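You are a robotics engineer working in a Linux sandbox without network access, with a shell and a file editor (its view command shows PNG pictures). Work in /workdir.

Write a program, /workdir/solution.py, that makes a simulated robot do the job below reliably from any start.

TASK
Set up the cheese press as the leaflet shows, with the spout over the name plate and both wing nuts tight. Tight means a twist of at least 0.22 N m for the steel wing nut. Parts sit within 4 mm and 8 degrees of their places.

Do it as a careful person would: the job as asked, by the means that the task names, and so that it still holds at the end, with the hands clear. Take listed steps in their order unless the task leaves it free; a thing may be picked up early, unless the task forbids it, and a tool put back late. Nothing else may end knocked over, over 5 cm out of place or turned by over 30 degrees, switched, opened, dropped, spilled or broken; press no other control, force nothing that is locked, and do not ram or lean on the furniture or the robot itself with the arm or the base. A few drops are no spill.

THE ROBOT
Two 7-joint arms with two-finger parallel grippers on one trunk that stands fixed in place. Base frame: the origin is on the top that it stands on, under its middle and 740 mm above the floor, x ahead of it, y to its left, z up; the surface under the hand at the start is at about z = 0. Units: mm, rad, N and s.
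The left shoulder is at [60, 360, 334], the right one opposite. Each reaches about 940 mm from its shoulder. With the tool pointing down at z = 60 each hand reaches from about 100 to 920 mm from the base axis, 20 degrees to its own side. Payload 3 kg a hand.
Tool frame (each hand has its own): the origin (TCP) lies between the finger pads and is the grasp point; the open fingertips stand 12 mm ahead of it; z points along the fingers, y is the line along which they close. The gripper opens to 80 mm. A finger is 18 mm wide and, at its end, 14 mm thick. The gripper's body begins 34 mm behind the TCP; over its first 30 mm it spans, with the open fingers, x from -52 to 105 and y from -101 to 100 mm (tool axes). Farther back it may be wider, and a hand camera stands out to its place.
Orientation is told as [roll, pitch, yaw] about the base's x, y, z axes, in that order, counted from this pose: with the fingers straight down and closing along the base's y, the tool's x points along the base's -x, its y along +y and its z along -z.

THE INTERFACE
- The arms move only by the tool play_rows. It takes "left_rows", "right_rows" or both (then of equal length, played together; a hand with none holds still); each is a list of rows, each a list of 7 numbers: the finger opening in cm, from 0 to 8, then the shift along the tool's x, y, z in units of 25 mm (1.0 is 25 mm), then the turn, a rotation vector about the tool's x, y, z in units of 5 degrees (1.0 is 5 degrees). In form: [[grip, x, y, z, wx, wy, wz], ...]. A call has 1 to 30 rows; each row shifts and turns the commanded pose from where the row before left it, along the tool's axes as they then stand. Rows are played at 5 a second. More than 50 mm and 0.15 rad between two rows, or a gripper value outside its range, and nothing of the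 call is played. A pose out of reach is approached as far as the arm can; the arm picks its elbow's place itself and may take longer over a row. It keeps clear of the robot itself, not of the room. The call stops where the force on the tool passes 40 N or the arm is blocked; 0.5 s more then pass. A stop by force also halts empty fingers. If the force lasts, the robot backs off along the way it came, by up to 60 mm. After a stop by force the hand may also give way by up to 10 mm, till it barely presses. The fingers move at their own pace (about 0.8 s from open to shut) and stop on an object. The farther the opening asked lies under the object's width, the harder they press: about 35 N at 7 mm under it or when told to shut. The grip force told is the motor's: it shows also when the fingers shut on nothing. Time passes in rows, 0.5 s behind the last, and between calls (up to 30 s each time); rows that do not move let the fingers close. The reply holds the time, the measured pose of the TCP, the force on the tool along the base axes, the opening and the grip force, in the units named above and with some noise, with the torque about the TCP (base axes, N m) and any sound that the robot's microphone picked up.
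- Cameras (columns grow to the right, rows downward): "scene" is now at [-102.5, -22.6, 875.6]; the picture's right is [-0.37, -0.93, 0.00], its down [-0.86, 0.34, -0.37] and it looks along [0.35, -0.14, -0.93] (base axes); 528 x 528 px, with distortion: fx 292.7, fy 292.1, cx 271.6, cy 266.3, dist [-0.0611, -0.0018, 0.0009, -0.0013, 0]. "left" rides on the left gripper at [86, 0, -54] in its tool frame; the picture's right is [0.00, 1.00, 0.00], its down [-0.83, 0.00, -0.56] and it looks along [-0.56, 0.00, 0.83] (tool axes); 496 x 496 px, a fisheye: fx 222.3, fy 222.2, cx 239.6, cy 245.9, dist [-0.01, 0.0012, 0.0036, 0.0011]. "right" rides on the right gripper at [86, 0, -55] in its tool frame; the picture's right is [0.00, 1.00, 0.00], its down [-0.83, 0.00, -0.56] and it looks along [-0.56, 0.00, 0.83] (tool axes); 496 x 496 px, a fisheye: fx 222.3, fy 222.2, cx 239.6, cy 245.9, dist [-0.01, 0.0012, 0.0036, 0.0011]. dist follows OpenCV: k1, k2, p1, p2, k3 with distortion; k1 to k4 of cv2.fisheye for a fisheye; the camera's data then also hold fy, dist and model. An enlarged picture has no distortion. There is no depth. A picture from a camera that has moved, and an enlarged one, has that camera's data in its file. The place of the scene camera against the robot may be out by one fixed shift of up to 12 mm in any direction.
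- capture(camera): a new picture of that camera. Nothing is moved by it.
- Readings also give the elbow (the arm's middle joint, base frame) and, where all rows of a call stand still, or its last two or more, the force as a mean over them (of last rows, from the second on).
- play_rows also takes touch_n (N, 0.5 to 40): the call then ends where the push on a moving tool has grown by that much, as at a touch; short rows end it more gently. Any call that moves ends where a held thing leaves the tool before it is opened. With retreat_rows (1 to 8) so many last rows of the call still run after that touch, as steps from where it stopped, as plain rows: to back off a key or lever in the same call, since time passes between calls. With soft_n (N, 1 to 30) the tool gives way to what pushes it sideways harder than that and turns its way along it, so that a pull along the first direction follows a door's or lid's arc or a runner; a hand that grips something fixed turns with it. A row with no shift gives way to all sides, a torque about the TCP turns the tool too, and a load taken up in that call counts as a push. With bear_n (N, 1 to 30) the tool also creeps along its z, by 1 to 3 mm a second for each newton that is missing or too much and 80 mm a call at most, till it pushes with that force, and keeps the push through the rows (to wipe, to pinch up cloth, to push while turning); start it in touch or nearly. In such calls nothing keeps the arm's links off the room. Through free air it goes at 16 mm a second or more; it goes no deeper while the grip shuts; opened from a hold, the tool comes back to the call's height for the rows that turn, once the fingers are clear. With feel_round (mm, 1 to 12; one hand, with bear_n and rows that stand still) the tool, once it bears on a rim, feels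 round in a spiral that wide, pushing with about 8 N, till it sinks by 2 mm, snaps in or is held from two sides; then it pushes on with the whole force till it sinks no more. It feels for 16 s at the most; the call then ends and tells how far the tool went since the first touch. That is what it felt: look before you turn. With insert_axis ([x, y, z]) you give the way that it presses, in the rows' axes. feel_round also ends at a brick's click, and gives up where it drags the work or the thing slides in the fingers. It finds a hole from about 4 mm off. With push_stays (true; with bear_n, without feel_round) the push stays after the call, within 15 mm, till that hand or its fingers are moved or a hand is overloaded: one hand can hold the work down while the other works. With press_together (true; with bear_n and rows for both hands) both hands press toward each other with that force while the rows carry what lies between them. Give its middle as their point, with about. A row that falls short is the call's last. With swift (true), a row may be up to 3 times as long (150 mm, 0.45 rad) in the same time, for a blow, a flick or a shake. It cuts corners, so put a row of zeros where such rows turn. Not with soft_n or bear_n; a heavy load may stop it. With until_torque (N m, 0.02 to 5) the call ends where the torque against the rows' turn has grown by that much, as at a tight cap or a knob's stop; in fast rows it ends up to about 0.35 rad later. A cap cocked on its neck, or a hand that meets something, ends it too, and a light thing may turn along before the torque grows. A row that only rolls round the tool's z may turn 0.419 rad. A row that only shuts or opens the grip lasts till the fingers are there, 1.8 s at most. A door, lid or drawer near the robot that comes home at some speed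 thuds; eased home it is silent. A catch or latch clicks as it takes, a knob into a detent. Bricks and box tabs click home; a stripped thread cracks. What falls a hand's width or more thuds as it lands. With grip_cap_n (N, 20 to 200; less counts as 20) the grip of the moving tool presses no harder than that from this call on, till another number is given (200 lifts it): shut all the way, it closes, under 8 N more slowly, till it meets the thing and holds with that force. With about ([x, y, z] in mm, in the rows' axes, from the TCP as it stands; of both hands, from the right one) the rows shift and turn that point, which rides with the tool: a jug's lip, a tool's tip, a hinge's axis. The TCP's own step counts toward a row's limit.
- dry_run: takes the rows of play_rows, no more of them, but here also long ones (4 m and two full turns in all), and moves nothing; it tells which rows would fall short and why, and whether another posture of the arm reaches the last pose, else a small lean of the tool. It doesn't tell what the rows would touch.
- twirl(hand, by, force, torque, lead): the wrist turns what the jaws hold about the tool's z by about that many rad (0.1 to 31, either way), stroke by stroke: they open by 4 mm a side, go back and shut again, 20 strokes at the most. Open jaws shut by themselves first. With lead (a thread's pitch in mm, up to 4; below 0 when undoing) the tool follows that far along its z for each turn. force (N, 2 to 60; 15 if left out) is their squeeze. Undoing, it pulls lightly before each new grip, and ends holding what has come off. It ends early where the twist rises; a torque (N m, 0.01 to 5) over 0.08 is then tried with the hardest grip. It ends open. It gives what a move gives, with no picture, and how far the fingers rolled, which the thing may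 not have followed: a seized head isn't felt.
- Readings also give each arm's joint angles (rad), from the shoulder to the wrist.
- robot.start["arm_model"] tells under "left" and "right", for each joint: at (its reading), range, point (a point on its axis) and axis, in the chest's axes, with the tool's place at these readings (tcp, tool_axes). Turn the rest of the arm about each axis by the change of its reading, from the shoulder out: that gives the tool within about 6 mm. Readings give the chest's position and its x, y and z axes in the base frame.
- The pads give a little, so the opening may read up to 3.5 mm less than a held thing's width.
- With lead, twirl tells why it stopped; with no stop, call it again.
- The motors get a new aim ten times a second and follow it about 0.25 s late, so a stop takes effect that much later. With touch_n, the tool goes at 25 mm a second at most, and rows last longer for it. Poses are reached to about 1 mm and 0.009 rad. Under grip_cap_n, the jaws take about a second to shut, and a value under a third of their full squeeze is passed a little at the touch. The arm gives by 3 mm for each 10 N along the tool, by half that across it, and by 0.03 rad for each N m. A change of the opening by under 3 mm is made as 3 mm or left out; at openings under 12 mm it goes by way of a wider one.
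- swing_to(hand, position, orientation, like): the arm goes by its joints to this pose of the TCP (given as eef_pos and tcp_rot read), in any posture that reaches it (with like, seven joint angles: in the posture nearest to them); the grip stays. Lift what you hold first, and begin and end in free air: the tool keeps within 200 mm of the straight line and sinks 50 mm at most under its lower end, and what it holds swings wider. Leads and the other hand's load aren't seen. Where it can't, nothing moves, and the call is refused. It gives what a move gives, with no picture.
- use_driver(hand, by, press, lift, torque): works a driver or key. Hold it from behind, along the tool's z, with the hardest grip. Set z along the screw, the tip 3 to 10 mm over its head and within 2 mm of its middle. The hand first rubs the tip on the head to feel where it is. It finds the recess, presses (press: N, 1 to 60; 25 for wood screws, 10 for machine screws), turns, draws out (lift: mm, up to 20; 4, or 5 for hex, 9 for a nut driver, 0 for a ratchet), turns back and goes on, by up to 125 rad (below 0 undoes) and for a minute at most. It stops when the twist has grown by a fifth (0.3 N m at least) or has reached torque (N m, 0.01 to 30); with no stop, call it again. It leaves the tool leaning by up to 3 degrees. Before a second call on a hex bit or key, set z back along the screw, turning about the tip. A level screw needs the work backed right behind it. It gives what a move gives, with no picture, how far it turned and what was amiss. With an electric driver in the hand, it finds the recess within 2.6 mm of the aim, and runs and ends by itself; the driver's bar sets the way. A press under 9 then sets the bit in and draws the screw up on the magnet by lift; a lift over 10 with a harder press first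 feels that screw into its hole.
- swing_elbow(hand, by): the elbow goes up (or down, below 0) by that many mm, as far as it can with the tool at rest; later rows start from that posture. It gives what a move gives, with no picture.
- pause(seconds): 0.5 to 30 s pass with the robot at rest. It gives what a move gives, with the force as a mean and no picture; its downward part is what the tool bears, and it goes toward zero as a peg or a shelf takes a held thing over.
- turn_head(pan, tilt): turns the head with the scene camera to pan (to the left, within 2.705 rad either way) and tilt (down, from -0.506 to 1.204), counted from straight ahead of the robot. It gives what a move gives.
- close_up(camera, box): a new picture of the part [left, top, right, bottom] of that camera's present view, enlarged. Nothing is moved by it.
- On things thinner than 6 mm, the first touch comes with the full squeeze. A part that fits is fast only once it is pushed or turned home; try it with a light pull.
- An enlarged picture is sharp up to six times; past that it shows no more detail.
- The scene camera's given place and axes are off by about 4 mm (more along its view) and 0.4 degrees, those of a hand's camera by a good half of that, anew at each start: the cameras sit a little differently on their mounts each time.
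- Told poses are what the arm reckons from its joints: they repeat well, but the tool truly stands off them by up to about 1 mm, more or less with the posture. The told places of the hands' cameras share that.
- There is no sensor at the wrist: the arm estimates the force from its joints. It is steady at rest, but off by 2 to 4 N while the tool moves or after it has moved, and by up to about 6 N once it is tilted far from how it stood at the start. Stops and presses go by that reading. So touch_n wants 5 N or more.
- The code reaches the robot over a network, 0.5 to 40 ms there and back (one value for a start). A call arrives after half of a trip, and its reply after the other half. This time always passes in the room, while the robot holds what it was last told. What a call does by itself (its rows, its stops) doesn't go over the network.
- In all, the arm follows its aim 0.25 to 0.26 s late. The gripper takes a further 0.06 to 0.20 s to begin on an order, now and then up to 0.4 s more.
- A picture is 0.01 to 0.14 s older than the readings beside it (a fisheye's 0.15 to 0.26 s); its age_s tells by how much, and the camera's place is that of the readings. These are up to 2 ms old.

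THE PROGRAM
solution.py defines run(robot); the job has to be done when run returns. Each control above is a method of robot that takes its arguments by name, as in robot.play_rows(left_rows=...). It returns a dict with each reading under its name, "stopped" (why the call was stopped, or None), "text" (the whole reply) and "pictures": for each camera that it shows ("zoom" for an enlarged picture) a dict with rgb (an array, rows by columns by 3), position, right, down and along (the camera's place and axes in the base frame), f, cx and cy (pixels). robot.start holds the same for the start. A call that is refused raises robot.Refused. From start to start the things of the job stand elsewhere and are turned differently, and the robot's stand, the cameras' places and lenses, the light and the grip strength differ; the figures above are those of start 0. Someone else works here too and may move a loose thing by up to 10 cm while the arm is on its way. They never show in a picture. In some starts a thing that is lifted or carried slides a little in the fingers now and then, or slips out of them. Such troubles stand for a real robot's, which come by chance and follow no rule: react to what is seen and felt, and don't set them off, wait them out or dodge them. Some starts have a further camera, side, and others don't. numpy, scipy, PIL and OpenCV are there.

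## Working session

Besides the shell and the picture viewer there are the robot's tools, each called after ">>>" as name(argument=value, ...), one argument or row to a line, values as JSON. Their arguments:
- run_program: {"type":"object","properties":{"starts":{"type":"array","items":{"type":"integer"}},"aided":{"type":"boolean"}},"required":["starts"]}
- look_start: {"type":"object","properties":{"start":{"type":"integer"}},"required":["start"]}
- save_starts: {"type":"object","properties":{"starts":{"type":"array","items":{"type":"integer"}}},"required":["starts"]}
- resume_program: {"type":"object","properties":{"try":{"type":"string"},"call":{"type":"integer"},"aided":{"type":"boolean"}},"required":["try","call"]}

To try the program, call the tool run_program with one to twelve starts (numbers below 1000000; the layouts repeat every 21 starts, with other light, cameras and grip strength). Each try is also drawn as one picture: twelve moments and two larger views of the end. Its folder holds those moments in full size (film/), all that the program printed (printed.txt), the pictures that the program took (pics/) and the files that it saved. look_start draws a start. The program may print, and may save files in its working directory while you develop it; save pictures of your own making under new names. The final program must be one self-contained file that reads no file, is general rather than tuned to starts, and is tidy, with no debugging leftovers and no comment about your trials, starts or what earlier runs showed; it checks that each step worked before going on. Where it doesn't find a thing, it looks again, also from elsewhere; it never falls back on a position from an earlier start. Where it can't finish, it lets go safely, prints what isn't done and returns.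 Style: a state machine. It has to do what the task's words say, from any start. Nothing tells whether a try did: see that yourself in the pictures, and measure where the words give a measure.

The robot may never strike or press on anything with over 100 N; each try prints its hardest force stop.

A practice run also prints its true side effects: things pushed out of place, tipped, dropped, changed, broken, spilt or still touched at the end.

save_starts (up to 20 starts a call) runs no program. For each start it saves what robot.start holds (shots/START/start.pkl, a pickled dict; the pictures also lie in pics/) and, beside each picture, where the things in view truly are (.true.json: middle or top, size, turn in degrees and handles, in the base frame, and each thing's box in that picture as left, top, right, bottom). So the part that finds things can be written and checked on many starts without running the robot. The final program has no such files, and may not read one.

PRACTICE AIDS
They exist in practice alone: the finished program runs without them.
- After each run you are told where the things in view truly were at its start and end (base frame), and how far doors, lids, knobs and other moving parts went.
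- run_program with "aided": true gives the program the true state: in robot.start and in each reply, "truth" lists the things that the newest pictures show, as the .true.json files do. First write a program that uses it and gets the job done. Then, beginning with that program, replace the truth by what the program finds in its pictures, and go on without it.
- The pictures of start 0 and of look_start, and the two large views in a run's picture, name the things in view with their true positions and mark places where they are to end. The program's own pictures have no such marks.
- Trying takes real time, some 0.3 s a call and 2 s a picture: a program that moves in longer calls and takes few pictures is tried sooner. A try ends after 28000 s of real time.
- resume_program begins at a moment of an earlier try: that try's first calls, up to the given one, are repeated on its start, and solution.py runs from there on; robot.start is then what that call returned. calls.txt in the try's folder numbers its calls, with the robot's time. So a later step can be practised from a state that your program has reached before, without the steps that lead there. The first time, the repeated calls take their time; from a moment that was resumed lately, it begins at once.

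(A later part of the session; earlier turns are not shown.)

```bash
cd /workdir; for d in runs/03[567]_start*; do echo -n "$(basename $d): "; grep -m1 -A14 '^STATE survey' $d/log.txt >/dev/null; awk '/^STATE read_plate/{exit} /^=found wing nut/{printf "%s  ", $NF}' $d/log.txt; echo -n " | level: "; grep -c '^STATE level' $d/log.txt | tr '\n' ' '; echo -n " relay nut: "; grep -c '^=plan wing nut.*RELAY' $d/log.txt; done; grep -n '^=plan wing\|^=refit wing\|^!!\|^STATE level\|^=grip wing\|^=let_in wing' runs/037_start101/log.txt | cut -c1-190 | tail -62
```

```text
035_start1: 90/90  90/90   | level: 0  relay nut: 0
035_start10: 90/90  90/90   | level: 0  relay nut: 0
035_start11: 90/90  90/90   | level: 0  relay nut: 0
035_start12:  | level: 0  relay nut: 0
035_start13: 90/90  90/90   | level: 0  relay nut: 1
035_start2: 90/90  90/90   | level: 0  relay nut: 0
035_start3: 90/90  90/90   | level: 0  relay nut: 2
035_start4: 90/90  90/90   | level: 0  relay nut: 1
035_start5: 90/90  90/90   | level: 0  relay nut: 0
035_start6:  | level: 0  relay nut: 0
035_start8: 90/90  90/90   | level: 0  relay nut: 0
035_start9: 90/90  90/90   | level: 0  relay nut: 0
036_start65: 90/90  90/90   | level: 0  relay nut: 0
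036_start69: 90/90  90/90   | level: 0  relay nut: 0
036_start70: 90/90  90/90   | level: 0  relay nut: 0
036_start71: 90/90  90/90   | level: 0  relay nut: 3
036_start74: 90/90  90/90   | level: 0  relay nut: 1
036_start75: 90/90  90/90   | level: 0  relay nut: 0
036_start77: 90/90  90/90   | level: 0  relay nut: 0
036_start78: 90/90  90/90   | level: 0  relay nut: 0
036_start79: 90/90  90/90   | level: 0  relay nut: 0
036_start80: 90/90  90/90   | level: 0  relay nut: 0
036_start81: 90/90  90/90   | level: 0  relay nut: 0
036_start82: 90/90  90/90   | level: 0  relay nut: 1
037_start101: 90/90  90/90   | level: 6  relay nut: 4
037_start102: 90/90  90/90   | level: 0  relay nut: 0
037_start103: 90/90  90/90   | level: 5  relay nut: 1
037_start84: 90/90  90/90   | level: 0  relay nut: 1
037_start85: 90/90  90/90   | level: 4  relay nut: 2
037_start86: 90/90  90/90   | level: 4  relay nut: 2
037_start87: 90/90  90/90   | level: 0  relay nut: 0
037_start88: 90/90  90/90   | level: 0  relay nut: 0
037_start92: 90/90  90/90   | level: 6  relay nut: 2
037_start95: 90/90  90/90   | level: 1  relay nut: 1
037_start97: 90/90  90/90   | level: 0  relay nut: 0
037_start99: 90/90  90/90   | level: 0  relay nut: 0
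983:!! grasp: the fingers do not get round the wing nut
1021:=plan wing nut left cost 3.4 (0.0 0.0) press grasp [ 0.  7. 16.] lean 1.25 [ 0.73  0.23  0.42  2.43  0.07  0.78 -2.73] [ 0.34  0.26  0.    2.06 -0.03  2.08 -0.02]
1035:=refit wing nut True m0.84 n96 at [210.1 -35.3   7.4] err [-0.9  0.7  0.4] yaw 50/50.0 tilt 119/118
1038:=plan wing nut right cost 10.9 (6.6 0.0) press grasp [-0. -8. 19.] lean 0.80 [-1.28 -0.44  1.28  2.98  0.95  1.28 -0.03] [ 0.74  0.33  0.34  2.17 -0.21 -0.14  0.02]
1048:=refit wing nut True m0.79 n93 at [ 231.8 -304.8    8.4] err [-0.2  1.2 -0.6] yaw -142/37.0 tilt 90/90
1054:=refit wing nut True m0.86 n96 at [ 231.9 -304.7    8.4] err [-0.1  1.3 -0.6] yaw -142/37.0 tilt 90/90
1069:=grip wing nut [0.84, 0.85, 0.27, 0.8, 0.79, 0.22, 0.8, 0.84, 0.82, 0.55, 0.63, 0.72, 0.65] [ 9.1  0.7 17.1] at [ 232.2 -304.    99.7] err [0.2 1.  0.7] yaw -142/38.0 tilt 91/90
1076:=grip wing nut [0.84, 0.85, 0.85, 0.28, 0.26, 0.83, 0.84, 0.8, 0.57, 0.66, 0.73, 0.62] [ 8.5 -0.5 18.2] at [368.6 259.4 266.1] err [ 0.6  0.4 -0.9] yaw -21/159.0 tilt 1/1
1083:=grip wing nut [0.86, 0.87, 0.87, 0.87, 0.21, 0.84, 0.87, 0.83, 0.59, 0.69, 0.78, 0.63] [ 8.5 -0.5 18.2] at [394.1 246.6 245.9] err [ 0.1  0.6 -0.1] yaw -21/159.0 tilt 0/1
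1088:=grip wing nut [0.86, 0.89, 0.87, 0.49, 0.21, 0.84, 0.87, 0.82, 0.6, 0.67, 0.78, 0.63] [ 8.5 -0.5 18.2] at [349.3 263.8 246. ] err [ 0.3  0.8 -0. ] yaw -21/159.0 tilt 0/1
1097:=let_in wing nut True foot 210.7
1106:=refit wing nut True m0.79 n98 at [365.6 256.6 220.4] err [ 0.6 -1.4 -0.6] yaw -19/159.0 tilt 0/0
1109:=plan wing nut left cost 8.0 (0.0 3.0) RELAY grasp [ 0.  7. 13.] lean 2.07 [ 1.2   0.13  0.    2.64 -0.    0.37 -2.63] [ 0.97  0.54 -0.01  1.89 -0.3   1.15 -0.43]
1120:=refit wing nut True m0.83 n94 at [210.2 -35.2   7.4] err [-0.8  0.8  0.4] yaw 50/50.0 tilt 119/118
1126:=refit wing nut True m0.84 n98 at [209.7 -35.7   7.4] err [-1.3  0.3  0.4] yaw 50/50.0 tilt 119/118
1141:=grip wing nut [0.83, 0.8, 0.79, 0.81, 0.28, 0.24, 0.78, 0.83, 0.72, 0.46, 0.81, 0.7, 0.59] [-14.5   0.4  -0.2] at [209.  -35.6  97.1] err [-1.   0.4  0.1] yaw 51/50.0 tilt 119/117
1147:=grip wing nut [0.82, 0.81, 0.75, 0.27, 0.26, 0.78, 0.83, 0.75, 0.49, 0.81, 0.74, 0.65] [-14.5   0.4  -0.2] at [409.8 -59.9 100.2] err [ 0.8 -0.9 -0.8] yaw 180/179.0 tilt 90/88
1157:=plan wing nut right cost 4.9 (0.2 0.7) press grasp [-0. -5. 16.] lean 1.57 [ 0.3   0.22  0.38  2.52 -0.2   0.43 -0.71] [ 0.16  0.41  0.39  2.11  1.35  1.55 -2.48]
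1173:=refit wing nut True m0.73 n98 at [409.5 -54.1   7.4] err [ 0.5 -0.1  0.4] yaw 178/179.0 tilt 119/118
1176:=plan wing nut right cost 10.4 (0.1 6.0) RELAY grasp [ 0.  7. 13.] lean 2.07 [ 0.32  0.23  0.38  2.5  -0.2   0.43 -0.67] [ 0.21  0.37  0.4   2.23  0.17  0.99 -2.64]
1184:=refit wing nut True m0.72 n98 at [409.7 -54.    7.4] err [ 0.7 -0.   0.4] yaw 177/179.0 tilt 119/118
1195:=refit wing nut True m0.68 n99 at [409.1 -53.2   7.4] err [0.1 0.8 0.4] yaw 180/179.0 tilt 119/118
1210:=grip wing nut [0.75, 0.77, 0.66, 0.48, 0.55, 0.5, 0.74, 0.75, 0.64, 0.4, 0.55, 0.49, 0.38] [15.6 -0.2 -0.5] at [409.8 -54.5  96.7] err [ 1.8  0.5 -0.3] yaw 173/179.0 tilt 119/118
1216:=grip wing nut [0.77, 0.61, 0.6, 0.53, 0.42, 0.73, 0.72, 0.74, 0.42, 0.57, 0.56, 0.44] [16.2  0.4 -0.7] at [411.  -60.4 101.3] err [1.  1.6 0.3] yaw -91/-85.0 tilt 91/90
1224:=plan wing nut left cost 4.7 (1.4 0.1) press grasp [ 0.  5. 16.] lean 1.57 [ 0.88  0.36 -0.    2.25 -0.    0.53  0.88] [ 0.96  0.62  0.02  1.67 -0.61  2.32 -0.43]
1240:=refit wing nut True m0.85 n92 at [405.4 -60.7   7.4] err [1.4 0.3 0.4] yaw -83/-83.0 tilt 119/118
1243:=plan wing nut left cost 8.9 (1.5 3.3) RELAY grasp [ 0.  7. 13.] lean 2.07 [ 0.89  0.36 -0.    2.25  0.    0.53  1.02] [1.02 0.41 0.01 2.1  0.13 1.13 0.16]
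1251:=refit wing nut True m0.84 n94 at [405.5 -60.7   7.4] err [1.5 0.3 0.4] yaw -83/-83.0 tilt 119/118
1257:=refit wing nut True m0.84 n98 at [405.7 -60.9   7.4] err [1.7 0.1 0.4] yaw -83/-83.0 tilt 119/118
1270:=grip wing nut [0.83, 0.82, 0.84, 0.82, 0.53, 0.27, 0.81, 0.83, 0.82, 0.51, 0.8, 0.75, 0.64] [-14.1  -0.1  -0.9] at [405.  -60.3  97.2] err [1.  0.7 0.2] yaw -85/-83.0 tilt 120/118
1276:=grip wing nut [0.8, 0.81, 0.73, 0.81, 0.25, 0.78, 0.81, 0.75, 0.51, 0.78, 0.74, 0.6] [-14.1  -0.1  -0.9] at [410.3 -60.1 101.8] err [ 1.3 -0.1 -0.2] yaw -135/-133.0 tilt 90/89
1285:=plan wing nut left cost 3.1 (0.0 0.2) press grasp [ 0.  5. 16.] lean 1.57 [ 1.23  0.38 -0.34  2.25  0.25  0.54 -0.08] [ 1.3   0.65 -0.38  1.7  -0.52  2.23 -0.59]
1298:=refit wing nut True m0.81 n96 at [406.3 -58.    7.4] err [ 1.3 -1.   0.4] yaw -133/-133.0 tilt 119/118
1301:=plan wing nut left cost 7.5 (0.1 3.3) RELAY grasp [ 0.  7. 13.] lean 2.07 [ 1.24  0.38 -0.34  2.26  0.24  0.54 -0.03] [1.02 0.41 0.01 2.1  0.13 1.13 0.16]
1309:=refit wing nut True m0.81 n94 at [406.5 -57.9   7.4] err [ 1.5 -0.9  0.4] yaw -133/-133.0 tilt 119/118
1315:=refit wing nut True m0.85 n98 at [406.2 -57.6   7.4] err [ 1.2 -0.6  0.4] yaw -132/-133.0 tilt 119/118
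1330:=grip wing nut [0.84, 0.85, 0.85, 0.86, 0.83, 0.28, 0.84, 0.86, 0.85, 0.52, 0.82, 0.79, 0.63] [-15.    0.2   0.1] at [406.5 -58.3  97.4] err [ 1.5 -1.3 -0.6] yaw -130/-133.0 tilt 119/11
1336:=grip wing nut [0.8, 0.81, 0.77, 0.36, 0.22, 0.8, 0.83, 0.77, 0.49, 0.72, 0.75, 0.59] [-14.    0.2  -0.7] at [409.8 -59.7 101.3] err [0.8 0.3 0.3] yaw -135/-137.0 tilt 91/90
1346:=plan wing nut left cost 3.1 (0.0 0.2) press grasp [ 0.  5. 16.] lean 1.57 [ 1.23  0.38 -0.34  2.25  0.25  0.54 -0.08] [ 1.3   0.65 -0.38  1.7  -0.52  2.23 -0.59]
1359:=refit wing nut True m0.49 n92 at [407.7 -63.2   8.5] err [ 0.7 -0.2  0.5] yaw -136/-136.0 tilt 90/90
1365:=refit wing nut True m0.74 n92 at [408.  -63.3   8.5] err [ 1.  -0.3  0.5] yaw -136/-136.0 tilt 90/90
1367:STATE level call 954 t906 placed 8 setbacks 0
1383:=refit wing nut True m0.43 n90 at [410.6 -60.8   8.5] err [ 0.6 -0.8  0.5] yaw -137/-136.0 tilt 90/90
1385:STATE level call 964 t915 placed 8 setbacks 1
1401:=refit wing nut True m0.43 n89 at [411.8 -59.9   8.5] err [ 0.8 -0.9  0.5] yaw -137/-136.0 tilt 90/90
1403:STATE level call 974 t924 placed 8 setbacks 2
1421:=refit wing nut True m0.43 n96 at [408.6 -62.7   8.5] err [ 0.6 -0.7  0.5] yaw -136/-137.0 tilt 90/90
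1423:STATE level call 986 t935 placed 8 setbacks 3
1441:=refit wing nut True m0.45 n94 at [408.2 -63.5   8.5] err [ 0.2 -0.5  0.5] yaw -136/-136.0 tilt 90/90
1443:STATE level call 998 t946 placed 8 setbacks 4
1461:=refit wing nut True m0.45 n94 at [407.6 -64.4   8.5] err [ 0.6 -0.4  0.5] yaw -135/-136.0 tilt 90/90
1476:=grip wing nut [0.75, 0.75, 0.75, 0.68, 0.33, 0.33, 0.69, 0.41, 0.72, 0.44, 0.49, 0.49, 0.44] [-15.6  -0.1   5.1] at [407.4 -63.4  99.3] err [0.4 0.6 1.3] yaw -134/-136.0 tilt 92/90
1483:=grip wing nut [0.71, 0.7, 0.72, 0.36, 0.32, 0.7, 0.43, 0.7, 0.45, 0.48, 0.44, 0.49] [-15.2   0.1   4. ] at [394.8  82.8 266.5] err [ 0.8 -1.2  1.5] yaw 161/162.0 tilt 1/2
1490:=grip wing nut [0.71, 0.67, 0.72, 0.38, 0.35, 0.72, 0.51, 0.66, 0.45, 0.48, 0.48, 0.53] [-15.2   0.1   4. ] at [376.   85.  245.6] err [ 0.  -2.   1.6] yaw 160/161.0 tilt 0/2
1495:=grip wing nut [0.73, 0.71, 0.71, 0.35, 0.34, 0.71, 0.53, 0.68, 0.43, 0.43, 0.46, 0.44] [-15.2   0.1   4. ] at [412.   84.4 245.6] err [ 1.  -1.6  1.6] yaw 160/161.0 tilt 0/2
1505:!! seat: the left arm was hindered: stopped in row 2 (left hand): the held thing left the tool; the commanded pose is now the measured one
1512:!! carry: the wing nut has slipped out
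1549:!! choose: no arm can move the wing nut
1583:!! choose: no arm can move the wing nut
1617:!! choose: no arm can move the wing nut
1651:!! choose: no arm can move the wing nut
1653:!! Not done: the wing nut is not in place; the wing nuts are not known to be tight
```

```bash
cd /workdir; for s in 103 85 86 95 92; do echo == $s; grep -n '^=plan wing\|^=refit wing\|^!!\|^STATE level\|^=let_in wing\|^STATE lay' runs/037_start$s/log.txt | awk '/wing/{f=1} f' | sed 's/\[ *[-0-9. ]*\] \[ *[-0-9. ]*\]$//' | cut -c1-125 | head -34; done
```

```text
== 103
522:=plan wing nut left cost 6.0 (1.8 0.0) press grasp [-0. -8. 19.] lean 0.80 
530:=refit wing nut True m0.76 n93 at [ 334.1 -457.8    8.4] err [ 0.1  0.2 -0.6] yaw 35/-145.0 tilt 90/90
536:=refit wing nut True m0.80 n96 at [ 334.  -457.9    8.4] err [ 0.   0.1 -0.6] yaw 35/-145.0 tilt 90/90
578:=let_in wing nut True foot 210.2
587:=refit wing nut True m0.81 n102 at [134.8  -3.4 220.4] err [-0.2 -0.4 -0.6] yaw 18/-162.0 tilt 0/0
590:=plan wing nut right cost 5.5 (0.1 3.0) RELAY grasp [0. 5. 9.] lean 1.57 
600:=refit wing nut True m0.84 n86 at [ 481.2 -169.     8.4] err [ 1.2  0.  -0.6] yaw 7/6.0 tilt 90/90
606:=refit wing nut True m0.76 n84 at [ 481.8 -168.5    8.4] err [ 1.8  0.5 -0.6] yaw 7/6.0 tilt 90/90
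624:STATE lay_down call 441 t451 placed 8 setbacks 0
635:=plan wing nut right cost 4.2 (1.1 0.1) press grasp [ 0.  5. 16.] lean 1.57 
648:=refit wing nut True m0.55 n96 at [435.2 -58.2   8.5] err [0.2 1.8 0.5] yaw -0/-1.0 tilt 90/90
654:=refit wing nut True m0.71 n92 at [434.6 -58.6   8.5] err [-0.4  1.4  0.5] yaw -1/-1.0 tilt 90/90
656:STATE level call 459 t470 placed 8 setbacks 0
672:=refit wing nut True m0.47 n96 at [439.5 -58.    8.5] err [0.5 2.  0.5] yaw -0/-1.0 tilt 90/90
674:STATE level call 469 t480 placed 8 setbacks 1
690:=refit wing nut True m0.45 n94 at [440.6 -58.2   8.5] err [-0.4  1.8  0.5] yaw 0/-1.0 tilt 90/90
692:STATE level call 479 t489 placed 8 setbacks 2
709:=refit wing nut True m0.49 n94 at [437.2 -58.2   8.5] err [0.2 1.8 0.5] yaw -1/-1.0 tilt 90/90
711:STATE level call 490 t499 placed 8 setbacks 3
729:=refit wing nut True m0.46 n84 at [435.4 -58.1   8.5] err [0.4 1.9 0.5] yaw -1/-1.0 tilt 90/90
731:STATE level call 502 t510 placed 8 setbacks 4
749:=refit wing nut True m0.45 n91 at [433.4 -57.3   8.5] err [-0.6  2.7  0.5] yaw -7/-2.0 tilt 90/90
789:=let_in wing nut True foot 210.9
798:=refit wing nut True m0.71 n91 at [303.7  48.9 220.4] err [ 0.7  0.9 -0.6] yaw -45/-45.0 tilt 0/0
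1110:!! The cheese press is set up, and both wing nuts are tight.
== 85
632:=plan wing nut left cost 3.2 (0.0 0.0) press grasp [ 0.  5. 16.] lean 1.57 
640:=refit wing nut True m0.74 n96 at [ 350.9 -260.4    8.4] err [-0.1  0.6 -0.6] yaw 82/82.0 tilt 90/90
646:=refit wing nut True m0.72 n98 at [ 350.9 -260.6    8.4] err [-0.1  0.4 -0.6] yaw 83/82.0 tilt 90/90
687:=let_in wing nut True foot 210.2
696:=refit wing nut True m0.67 n95 at [326.7 108.  220.4] err [ 0.7 -0.  -0.6] yaw -154/-157.0 tilt 0/0
699:=plan wing nut left cost 6.8 (3.1 0.1) press grasp [ 0.  5. 16.] lean 1.57 
707:=refit wing nut True m0.76 n92 at [ 313.1 -380.7    8.4] err [ 0.1  0.3 -0.6] yaw -14/-15.0 tilt 90/90
713:=refit wing nut True m0.74 n98 at [ 313.2 -380.6    8.4] err [ 0.2  0.4 -0.6] yaw -13/-15.0 tilt 90/90
760:=let_in wing nut False foot 218.2
781:=let_in wing nut False foot 220.4
797:=let_in wing nut False foot 219.2
813:=let_in wing nut False foot 220.4
829:=let_in wing nut False foot 222.9
845:=let_in wing nut False foot 222.3
861:=let_in wing nut False foot 222.2
864:!! seat: the wing nut does not go in
897:=let_in wing nut False foot 222.1
913:=let_in wing nut False foot 220.7
930:=let_in wing nut False foot 221.1
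946:=let_in wing nut False foot 221.1
962:=let_in wing nut False foot 220.0
978:=let_in wing nut False foot 222.0
994:=let_in wing nut False foot 222.1
997:!! seat: the wing nut does not go in
1008:STATE lay_down call 762 t691 placed 8 setbacks 2
1051:=plan wing nut left cost 3.0 (0.0 0.1) press grasp [ 0.  5. 16.] lean 1.57 
1065:=refit wing nut True m0.81 n94 at [407.4 -57.6   7.4] err [0.4 0.4 0.4] yaw -138/-138.0 tilt 119/118
1068:=plan wing nut left cost 7.4 (0.1 3.1) RELAY grasp [ 0.  7. 13.] lean 2.07 
1076:=refit wing nut True m0.82 n94 at [407.6 -57.9   7.4] err [0.6 0.1 0.4] yaw -138/-138.0 tilt 119/118
1082:=refit wing nut True m0.84 n98 at [407.9 -57.7   7.4] err [0.9 0.3 0.4] yaw -137/-138.0 tilt 119/118
1100:STATE lay_down call 818 t738 placed 8 setbacks 2
1144:=plan wing nut left cost 3.5 (0.2 0.1) press grasp [ 0.  5. 16.] lean 1.57 
1158:=refit wing nut True m0.80 n94 at [406.  -57.5   7.4] err [1.  0.5 0.4] yaw -132/-132.0 tilt 119/118
1161:=plan wing nut left cost 7.5 (0.2 3.1) RELAY grasp [ 0.  7. 13.] lean 2.07 
== 86
602:=plan wing nut left cost 3.9 (0.4 0.2) press grasp [ 0.  5. 16.] lean 1.57 
613:=refit wing nut True m0.75 n92 at [ 304.6 -284.8    8.4] err [-0.4  0.2 -0.6] yaw 92/93.0 tilt 90/90
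619:=refit wing nut True m0.75 n96 at [ 304.4 -284.4    8.4] err [-0.6  0.6 -0.6] yaw 95/93.0 tilt 90/90
664:=let_in wing nut True foot 211.2
673:=refit wing nut True m0.72 n94 at [412.2 -91.1 220.4] err [ 1.2 -0.1 -0.6] yaw -90/-90.0 tilt 0/0
676:=plan wing nut right cost 5.8 (1.6 0.0) press grasp [-0. -8. 17.] lean 1.00 
686:=refit wing nut True m0.83 n96 at [ 220.8 -527.     8.4] err [ 0.8 -0.  -0.6] yaw 172/-8.0 tilt 90/90
692:=refit wing nut True m0.89 n98 at [ 220.5 -526.8    8.4] err [ 0.5  0.2 -0.6] yaw 172/-8.0 tilt 90/90
711:!! carry: the right arm was hindered: stopped (right hand): the held thing left the tool; the commanded pose is now the m
747:=plan wing nut left cost 4.2 (0.8 0.1) press grasp [ 0.  7. 16.] lean 1.25 
761:=refit wing nut True m0.84 n96 at [ 441.3 -287.8    7.4] err [-0.7 -0.8  0.4] yaw 140/-40.0 tilt 119/118
764:=plan wing nut left cost 8.5 (0.7 3.2) RELAY grasp [ 0.  7. 13.] lean 2.07 
772:=refit wing nut True m0.83 n94 at [ 441.2 -287.6    7.4] err [-0.8 -0.6  0.4] yaw 140/-40.0 tilt 119/118
778:=refit wing nut True m0.87 n98 at [ 441.1 -287.5    7.4] err [-0.9 -0.5  0.4] yaw 140/-40.0 tilt 119/118
796:STATE lay_down call 553 t553 placed 8 setbacks 1
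841:=plan wing nut left cost 4.5 (1.2 0.1) press grasp [ 0.  7. 16.] lean 1.25 
855:=refit wing nut True m0.80 n97 at [557.1 -25.7   7.4] err [ 1.1 -0.7  0.4] yaw -134/46.0 tilt 119/118
858:=plan wing nut left cost 7.8 (0.3 3.1) RELAY grasp [ 0.  7. 13.] lean 2.07 
866:=refit wing nut True m0.81 n94 at [556.6 -25.6   7.4] err [ 0.6 -0.6  0.4] yaw -134/46.0 tilt 119/118
872:=refit wing nut True m0.84 n98 at [556.8 -25.8   7.4] err [ 0.8 -0.8  0.4] yaw -134/46.0 tilt 119/118
891:STATE lay_down call 612 t607 placed 8 setbacks 1
935:=plan wing nut right cost 3.7 (0.7 0.0) press grasp [ 0.  5. 16.] lean 1.57 
949:=refit wing nut True m0.55 n92 at [405.6  90.9   8.5] err [-0.4 -0.1  0.5] yaw -50/133.0 tilt 90/90
955:=refit wing nut True m0.74 n92 at [405.1  90.6   8.5] err [-0.9 -0.4  0.5] yaw -52/133.0 tilt 90/90
957:STATE level call 651 t639 placed 8 setbacks 1
975:=refit wing nut True m0.43 n94 at [404.4  91.6   8.5] err [-1.6 -0.4  0.5] yaw -52/133.0 tilt 90/90
977:STATE level call 663 t649 placed 8 setbacks 2
993:=refit wing nut True m0.44 n93 at [403.5  91.8   8.5] err [-1.5 -1.2  0.5] yaw -49/132.0 tilt 90/90
995:STATE level call 673 t658 placed 8 setbacks 3
1011:=refit wing nut True m0.46 n94 at [402.7  92.3   8.5] err [-1.3 -1.7  0.5] yaw -50/132.0 tilt 90/90
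1013:STATE level call 683 t667 placed 8 setbacks 4
1031:=refit wing nut True m0.47 n96 at [402.4  93.2   8.5] err [-1.6 -1.8  0.5] yaw -50/131.0 tilt 90/90
1043:!! grasp: the right arm was hindered: stopped in row 4 (right hand): the held thing left the tool; the commanded pose is
1081:=plan wing nut left cost 0.7 (0.1 0.0) press grasp [ 0.  0. 22.] lean 0.00 
== 95
525:=plan wing nut left cost 7.2 (3.3 0.0) press grasp [-0. -7. 16.] lean 1.25 
533:=refit wing nut True m0.83 n96 at [ 254.7 -174.     8.4] err [-0.3 -1.  -0.6] yaw 116/-64.0 tilt 90/90
539:=refit wing nut True m0.82 n98 at [ 254.5 -173.9    8.4] err [-0.5 -0.9 -0.6] yaw 116/-64.0 tilt 90/90
582:=let_in wing nut True foot 209.7
591:=refit wing nut True m0.74 n98 at [286.4 -19.5 220.4] err [ 0.4 -2.5 -0.6] yaw 26/-153.0 tilt 0/0
594:=plan wing nut left cost 11.2 (4.7 2.4) RELAY grasp [0. 7. 9.] lean 1.66 
603:=refit wing nut True m0.74 n90 at [ 178.4 -284.1    8.4] err [ 0.4 -1.1 -0.6] yaw -89/-90.0 tilt 90/90
609:=refit wing nut True m0.70 n86 at [ 177.8 -285.6    8.4] err [-0.2 -2.6 -0.6] yaw -90/-90.0 tilt 90/90
629:STATE lay_down call 446 t462 placed 8 setbacks 0
642:=plan wing nut left cost 4.3 (0.8 0.4) press grasp [ 0.  7. 16.] lean 1.25 
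655:=refit wing nut True m0.50 n93 at [443.9   0.5   8.5] err [ 0.9 -0.5  0.5] yaw -135/-131.0 tilt 90/90
661:=refit wing nut True m0.70 n90 at [443.1   0.8   8.5] err [ 0.1 -0.2  0.5] yaw -133/-131.0 tilt 90/90
663:STATE level call 466 t485 placed 8 setbacks 0
674:=refit wing nut True m0.68 n98 at [445.   -1.9   8.5] err [ 2.  -0.9 -0.5] yaw -134/-131.0 tilt 90/90
717:=let_in wing nut True foot 211.6
726:=refit wing nut True m0.68 n99 at [110.6  -6.3 220.4] err [ 0.6 -1.3 -0.6] yaw -152/-154.0 tilt 0/0
1056:!! The cheese press is set up, and both wing nuts are tight.
== 92
647:=plan wing nut right cost 4.1 (0.6 0.0) press grasp [ 0.  5. 16.] lean 1.57 
657:=refit wing nut True m0.75 n96 at [ 425.8 -591.7    8.4] err [-0.2  0.3 -0.6] yaw 131/131.0 tilt 90/90
663:=refit wing nut True m0.75 n98 at [ 426.5 -591.1    8.4] err [ 0.5  0.9 -0.6] yaw 130/131.0 tilt 90/90
708:=let_in wing nut False foot 220.8
724:=let_in wing nut False foot 219.9
741:=let_in wing nut True foot 212.3
750:=refit wing nut True m0.69 n92 at [ 196.2 -108.4  220.4] err [ 0.2  0.6 -0.6] yaw 9/9.0 tilt 0/0
753:=plan wing nut right cost 17.3 (8.4 3.2) RELAY grasp [-0.  7. 16.] lean 1.28 
764:=refit wing nut True m0.74 n93 at [ 155.2 -244.6    8.4] err [ 0.2  0.4 -0.6] yaw 98/98.0 tilt 90/90
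770:=refit wing nut True m0.73 n92 at [ 155.5 -244.9    8.4] err [ 0.5  0.1 -0.6] yaw 99/98.0 tilt 90/90
793:STATE lay_down call 577 t568 placed 8 setbacks 0
804:=plan wing nut right cost 2.9 (0.0 0.0) press grasp [ 0.  7. 16.] lean 1.25 
817:=refit wing nut True m0.52 n92 at [497.6   1.5   8.5] err [0.6 1.5 0.5] yaw 137/135.0 tilt 90/90
828:=refit wing nut True m0.50 n91 at [498.6   2.5   8.5] err [1.6 2.5 0.5] yaw 138/135.0 tilt 90/90
830:STATE level call 595 t586 placed 8 setbacks 0
847:=refit wing nut True m0.53 n91 at [496.6   3.1   8.5] err [1.6 2.1 0.5] yaw 137/134.0 tilt 90/90
849:STATE level call 606 t596 placed 8 setbacks 1
866:=refit wing nut True m0.49 n90 at [493.5   3.3   8.5] err [1.5 2.3 0.5] yaw 136/133.0 tilt 90/90
868:STATE level call 617 t607 placed 8 setbacks 2
886:=refit wing nut True m0.52 n91 at [491.2   3.7   8.5] err [1.2 1.7 0.5] yaw 135/132.0 tilt 90/90
888:STATE level call 629 t618 placed 8 setbacks 3
905:=refit wing nut True m0.51 n78 at [488.1   4.2   8.5] err [1.1 2.2 0.5] yaw 135/132.0 tilt 90/90
907:STATE level call 640 t628 placed 8 setbacks 4
925:=refit wing nut True m0.81 n96 at [489.1   4.2   7.4] err [0.1 1.2 0.4] yaw 132/132.0 tilt 119/118
935:!! grasp: the fingers do not get round the wing nut
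973:=plan wing nut right cost 8.4 (0.0 3.0) RELAY grasp [-0.  8. 12.] lean 1.77 
982:=refit wing nut True m0.74 n98 at [488.6   3.1   7.4] err [-0.4  0.1  0.4] yaw 133/132.0 tilt 119/118
988:=refit wing nut True m0.74 n100 at [488.5   3.1   7.4] err [-0.5  0.1  0.4] yaw 132/132.0 tilt 119/118
1006:STATE lay_down call 704 t693 placed 8 setbacks 5
1051:=plan wing nut left cost 7.6 (3.6 1.0) press grasp [ 0.  5. 16.] lean 1.57 
1065:=refit wing nut True m0.49 n94 at [503.   -2.    8.5] err [-0.   0.   0.5] yaw -43/-43.0 tilt 90/90
1071:=refit wing nut True m0.73 n92 at [502.8  -1.5   8.5] err [-0.2  0.5  0.5] yaw -43/-43.0 tilt 90/90
1073:STATE level call 744 t729 placed 8 setbacks 5
1091:=refit wing nut True m0.44 n90 at [503.9  -2.5   8.5] err [-0.1  0.5  0.5] yaw -43/-43.0 tilt 90/90
```

```bash
cd /workdir; n=$(grep -n '  #391 ' runs/037_start88/log.txt | cut -d: -f1); sed -n "$((n-26)),$((n+4))p" runs/037_start88/log.txt | cut -c1-230; echo; sed -n '958,984p' runs/037_start101/log.txt | cut -c1-200
```

```text
  #376 pic 118 {'camera': 'right', 'box': [205, 244, 272, 311]}
  #377 play_ r t384.0 p[328.0, -109.6, 282.3] r[0.004, 0.264, 0.517] F[-1.3, 0.0, -0.9] T[-0.01, -0.01, -0.16] g34.0/0    
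   locate m0.85 n103 moved [0.4 0.3 0. ] 0.0deg
=refit spring True m0.85 n103 at [ 326.1 -110.3  186. ] err [ 0.1  0.7 -0. ] yaw 29/-90.0 tilt 0/0
   cpu check 0.1
STATE choose call 377 t384 placed 7 setbacks 0
=plan wing nut right cost 4.1 (0.8 0.0) press grasp [ 0.  7. 16.] lean 1.25 [-0.6  -0.07 -0.    2.85  0.45  0.61 -2.63] [-0.09  0.02 -0.01  2.4   0.44  1.91  0.3 ]
   cpu choose 2.1
STATE approach call 377 t384 placed 7 setbacks 0
  #378 swing r t391.0 p[327.7, -519.4, 105.3] r[0.002, -0.326, 1.63] F[1.1, 0.4, 0.2] T[0.08, 0.27, 0.04] g34.0/0   qerr 0.15 [-0.46 -0.07 -0.15  2.85  0.43  0.61 -2.62]
  #379 play_ r t392.1 p[327.6, -519.3, 105.3] r[-0.005, -0.321, 1.632] F[1.0, 0.0, 0.1] T[0.14, 0.26, 0.04] g56.0/0    
  #381 pic 119 {'camera': 'right'}
  #382 pic 120 {'camera': 'right', 'box': [186, 146, 290, 249]}
   locate m0.71 n96 moved [-1.8  2.1  0. ] -0.1deg
=refit wing nut True m0.71 n96 at [ 325.9 -512.3    8.4] err [-2.1  1.7 -0.6] yaw 3/4.0 tilt 90/90
  #383 play_ r t394.1 p[326.4, -517.3, 105.2] r[-0.005, -0.321, 1.632] F[0.8, -0.2, 0.6] T[0.15, 0.18, 0.0] g56.0/0    
  #384 play_ r t397.2 p[326.4, -517.2, 40.1] r[-0.005, -0.321, 1.632] F[0.4, 0.7, 1.3] T[-0.08, 0.07, 0.1] g56.0/0 {'touch_n': 8}   
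  #386 pic 121 {'camera': 'right'}
  #387 pic 122 {'camera': 'right', 'box': [182, 229, 294, 340]}
   locate m0.71 n98 moved [0. 0. 0.] 1.6deg
=refit wing nut True m0.70 n95 at [ 326.3 -512.1    8.4] err [-1.7  1.9 -0.6] yaw 6/4.0 tilt 90/90
   cpu approach 0.6
STATE grasp call 387 t398 placed 7 setbacks 0
  #388 play_ r t399.1 p[326.5, -516.8, 40.2] r[0.0, -0.325, 1.672] F[-0.1, 0.9, 0.9] T[-0.11, 0.02, 0.06] g56.0/0    
  #389 play_ r t399.9 p[327.4, -517.4, 41.1] r[0.0, -0.325, 1.67] F[-0.4, 1.0, 1.0] T[-0.14, 0.04, 0.03] g56.0/0    
  #390 play_ r t400.6 p[326.9, -517.2, 41.0] r[-0.002, -0.316, 1.677] F[-0.7, 1.0, 0.5] T[-0.11, 0.0, -0.07] g56.0/0    
  #391 play_ r t402.8 p[326.6, -517.4, 14.3] r[-0.002, -0.316, 1.677] F[0.4, 0.6, -0.4] T[0.01, 0.18, 0.09] g56.0/0 {'touch_n': 6.0} ['stopped in row 7 (right hand): the force on the tool passed its limit at 40 N (the readings are
  #392 play_ r t404.3 p[326.6, -517.4, 14.4] r[-0.002, -0.316, 1.677] F[0.1, 0.4, -0.1] T[0.03, 0.17, 0.09] g41.1/40    
  #394 pic 123 {'camera': 'right'}
  #395 pic 124 {'camera': 'right', 'box': [177, 271, 297, 391]}
  #396 play_ r t407.6 p[326.1, -516.9, 104.0] r[-0.002, -0.316, 1.677] F[-0.8, 1.2, -1.1] T[-0.06, 0.05, -0.23] g41.1/40    

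  #698 play_ l t648.7 p[211.8, -39.1, 40.7] r[0.002, -0.32, 2.451] F[-0.1, -0.4, 1.6] T[0.11, -0.12, -0.01] g25.7/0    
  #699 play_ l t649.4 p[208.3, -35.7, 40.5] r[0.002, -0.319, 2.459] F[-0.7, -1.2, -0.2] T[0.3, -0.19, -0.27] g25.7/0    
  #700 play_ l t650.1 p[208.4, -35.9, 40.6] r[0.002, -0.319, 2.459] F[-0.6, -1.0, -0.1] T[0.28, -0.19, -0.26] g25.7/0    
  #701 play_ l t650.8 p[208.5, -34.8, 41.7] r[-0.001, -0.323, 2.454] F[-0.3, -1.2, 0.7] T[0.21, 0.04, -0.15] g25.7/0    
  #702 play_ l t651.9 p[207.8, -35.7, 33.2] r[-0.001, -0.323, 2.454] F[0.0, -0.4, 1.5] T[0.08, -0.15, -0.16] g25.7/0 {'touch_n': 6.0}   
  #703 play_ l t654.0 p[208.8, -35.7, 23.9] r[-0.001, -0.323, 2.454] F[-2.1, 0.9, 1.3] T[0.0, -0.24, -0.21] g25.7/0 {'touch_n': 6.0}   
  #704 play_ l t655.0 p[208.5, -35.6, 26.5] r[-0.001, -0.323, 2.454] F[-0.5, 0.7, 1.2] T[-0.01, -0.07, -0.23] g25.7/0    
  #705 play_ l t655.7 p[209.0, -35.8, 40.2] r[-0.002, -0.321, 2.454] F[-0.7, -1.0, 0.8] T[0.27, -0.02, -0.35] g25.7/0    
  #706 play_ l t656.8 p[209.0, -35.8, 40.1] r[-0.002, -0.321, 2.454] F[-0.7, -0.9, 1.2] T[0.23, -0.06, -0.33] g55.6/0    
  #708 pic 214 {'camera': 'left'}
  #709 pic 215 {'camera': 'left', 'box': [178, 220, 292, 334]}
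   locate m0.50 n98 moved [ 5.5 -3.8  0. ] -1.6deg
   locate m0.50 n98 moved [-2.6 -8.7  0. ] 50.3deg
   locate m0.44 n92 moved [-9.  -2.9  0. ] 49.6deg
   locate m0.47 n90 moved [-1.6 -0.5 -0. ] -29.8deg
   locate m0.37 n88 moved [ 2.6 -6.9  0. ] -81.0deg
   locate m0.83 n96 moved [-5.9 -2.9 -0. ] 52.8deg
=refit wing nut True m0.82 n96 at [209.6 -35.5   7.4] err [-1.4  0.5  0.4] yaw 52/50.0 tilt 119/118
   cpu level 0.5
STATE grasp call 709 t658 placed 7 setbacks 0
  #710 play_ l t659.8 p[215.7, -40.0, 41.0] r[-0.002, -0.817, 2.482] F[-2.1, -0.8, 2.5] T[0.1, -0.34, -0.24] g55.6/0    
  #711 play_ l t660.9 p[216.1, -40.2, 36.3] r[-0.002, -0.813, 2.482] F[-0.9, -1.2, 2.5] T[0.08, -0.21, -0.2] g55.6/0 {'touch_n': 6.0} ["stopped in row 3 (left hand): the force on the tool changed by a
  #712 play_ l t661.6 p[216.0, -40.0, 37.1] r[0.0, -0.815, 2.482] F[-0.2, -2.0, 1.7] T[0.12, -0.14, -0.38] g55.6/0    
  #713 play_ l t662.6 p[215.5, -40.6, 36.4] r[-0.002, -0.813, 2.482] F[-0.2, -1.4, 1.9] T[0.04, -0.24, -0.23] g55.6/0 {'touch_n': 6.0} ["stopped in row 2 (left hand): the force on the tool changed by 
   cpu grasp 0.0
!! grasp: the fingers do not get round the wing nut
STATE recover call 713 t663 placed 7 setbacks 1
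```

```bash
cd /workdir; grep -n '^=plan beam\|^=grip beam\|^=let_in beam\|^!!\|locate\|^=press' runs/037_start101/log.txt | awk '/=plan beam/{f=1} f' | head -36 | cut -c1-190; grep -n '^STATE\|^!!\|=found spring' runs/037_start97/log.txt | tail -14 | cut -c1-160
```

```text
323:=plan beam right cost 8.9 (4.8 0.2) press grasp [-45.   0.  17.] lean 0.30 [ 1.39 -0.21  0.    2.99 -0.18  0.65 -0.22] [ 1.04  0.31 -0.    1.78 -0.2   1.29 -0.62]
329:   locate m0.96 n162 moved [1.3 1.9 0. ] -0.1deg
334:   locate m0.97 n106 moved [-0.3 -0.2  0. ] 0.1deg
348:=grip beam [0.95, 0.89, 0.67, 0.6, 0.88, 0.68, 0.87, 0.85, 0.84] [-48.   -1.2   1.8] at [108.7 -65.9 101.4] err [0.7 0.1 0.4] yaw 102/102.0 tilt 0/0
354:=grip beam [0.73, 0.74, 0.51, 0.71, 0.71, 0.72, 0.61, 0.74] [-47.6  -1.1   2. ] at [381.7 171.4 266. ] err [ 0.7  0.4 -0. ] yaw 99/99.0 tilt 1/0
355:   locate m0.95 n125 moved [-0.6  0.3  0. ] -0.0deg
356:=press True at [381.3 171.5 111.1] err [1.3 0.5 1.1] yaw -81/-81.0 tilt 0/0
360:=grip beam [0.88, 0.65, 0.67, 0.88, 0.65, 0.87, 0.65, 0.86] [-47.7  -1.2   1.4] at [417.7 145.8 245.7] err [ 0.7 -0.2  0.7] yaw 100/100.0 tilt 1/0
364:=grip beam [0.76, 0.6, 0.52, 0.75, 0.59, 0.74, 0.6, 0.75] [-47.7  -1.2   1.4] at [375.6 201.4 245.2] err [ 0.6 -0.6  1.2] yaw 100/100.0 tilt 1/0
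367:   locate m0.87 n118 moved [-2.4 -0.2 -0.6] 1.2deg
377:=let_in beam False foot 217.4
382:=grip beam [0.7, 0.7, 0.5, 0.66, 0.63, 0.65, 0.72, 0.64] [-48.5  -1.1   0.8] at [378.4 171.7 245.1] err [ 1.4  0.7 -0.9] yaw 100/100.0 tilt 1/1
385:   locate m0.00 n0 moved [0. 0. 0.] 0.0deg
394:=let_in beam False foot 204.7
399:=grip beam [0.71, 0.73, 0.51, 0.76, 0.62, 0.6, 0.68, 0.72] [-46.2  -1.3   0.6] at [379.4 168.8 245.5] err [ 1.4 -2.2 -4.5] yaw 100/101.0 tilt 1/6
402:   locate m0.00 n0 moved [0. 0. 0.] 0.0deg
410:=let_in beam False foot 220.7
415:=grip beam [0.68, 0.67, 0.57, 0.73, 0.73, 0.61, 0.68, 0.62] [-43.9  -1.4   4.6] at [380.  168.1 241.8] err [ 2.  -4.9 -2.2] yaw 100/101.0 tilt 4/0
418:   locate m0.00 n0 moved [0. 0. 0.] 0.0deg
426:=let_in beam False foot 222.6
431:=grip beam [0.58, 0.67, 0.65, 0.67, 0.67, 0.58, 0.5, 0.53] [-39.6  -1.5   7.3] at [380.  166.7 243.2] err [ 3.  -8.3 -3.8] yaw 100/101.0 tilt 1/3
434:   locate m0.00 n0 moved [0. 0. 0.] 0.0deg
442:=let_in beam False foot 222.8
447:=grip beam [0.65, 0.66, 0.62, 0.64, 0.64, 0.48, 0.63, 0.62] [-37.3  -1.5   7.8] at [379.4 169.3 244.9] err [  3.4 -10.7  -3.1] yaw 100/101.0 tilt 0/3
450:   locate m0.00 n0 moved [0. 0. 0.] 0.0deg
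456:=let_in beam False foot 221.2
461:=grip beam [0.68, 0.61, 0.52, 0.67, 0.6, 0.67, 0.62, 0.65] [-36.7  -1.5   8.1] at [379.  170.7 244.5] err [  4.  -11.3  -1.5] yaw 101/101.0 tilt 1/1
464:   locate m0.00 n0 moved [0. 0. 0.] 0.0deg
471:=let_in beam False foot 219.7
474:!! seat: the beam does not go in
480:=grip beam [0.7, 0.66, 0.59, 0.7, 0.65, 0.56, 0.58, 0.66] [-36.2  -1.2   7.8] at [377.6 173.3 317. ] err [  3.6 -11.7  -0. ] yaw 101/101.0 tilt 1/1
485:=grip beam [0.7, 0.61, 0.64, 0.69, 0.62, 0.7, 0.71, 0.7] [-36.4  -1.1   7.1] at [381.2 171.7 266.6] err [  3.2 -11.3   0.6] yaw 99/99.0 tilt 1/0
486:   locate m0.93 n127 moved [-0.3 -0.1  0. ] 0.3deg
487:=press True at [381.  171.4 111.1] err [1.  0.4 1.1] yaw -80/-81.0 tilt 0/0
491:=grip beam [0.62, 0.7, 0.56, 0.61, 0.68, 0.64, 0.57, 0.59] [-30.2  -1.    8.3] at [345.3 190.9 245.2] err [  4.3 -18.1   1.2] yaw 100/100.0 tilt 0/1
496:=grip beam [0.7, 0.67, 0.64, 0.7, 0.67, 0.62, 0.67, 0.68] [-29.9  -0.9   9.2] at [408.3 201.6 243.9] err [  4.3 -17.4  -0.1] yaw 100/100.0 tilt 1/1
757:STATE recover call 476 t524 placed 6 setbacks 8
759:STATE survey call 477 t543 placed 6 setbacks 8
783:=found spring 0.87 at [198.3 -71.9 186. ] err [ 1.3  3.1 -0. ] yaw -29/93.0 tilt 0/0
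784:=found spring 0.81 at [ 108.7 -456.9   16. ] err [-2.3  3.1  0. ] yaw 0/96.0 tilt 0/0
789:STATE choose call 494 t547 placed 6 setbacks 8
791:!! choose: no arm can move the spring
792:STATE recover call 494 t547 placed 6 setbacks 9
794:STATE survey call 495 t564 placed 6 setbacks 9
818:=found spring 0.87 at [198.2 -71.9 186. ] err [ 1.2  3.1 -0. ] yaw -29/93.0 tilt 0/0
819:=found spring 0.82 at [ 108.5 -456.9   16. ] err [-2.5  3.1  0. ] yaw 0/96.0 tilt 0/0
824:STATE choose call 512 t568 placed 6 setbacks 9
826:!! choose: no arm can move the spring
827:STATE give_up call 512 t568 placed 6 setbacks 10
828:!! Not done: the spring is not in place; the wing nut is not in place; the wing nut is not in place; the wing nuts are not known to be tight
```

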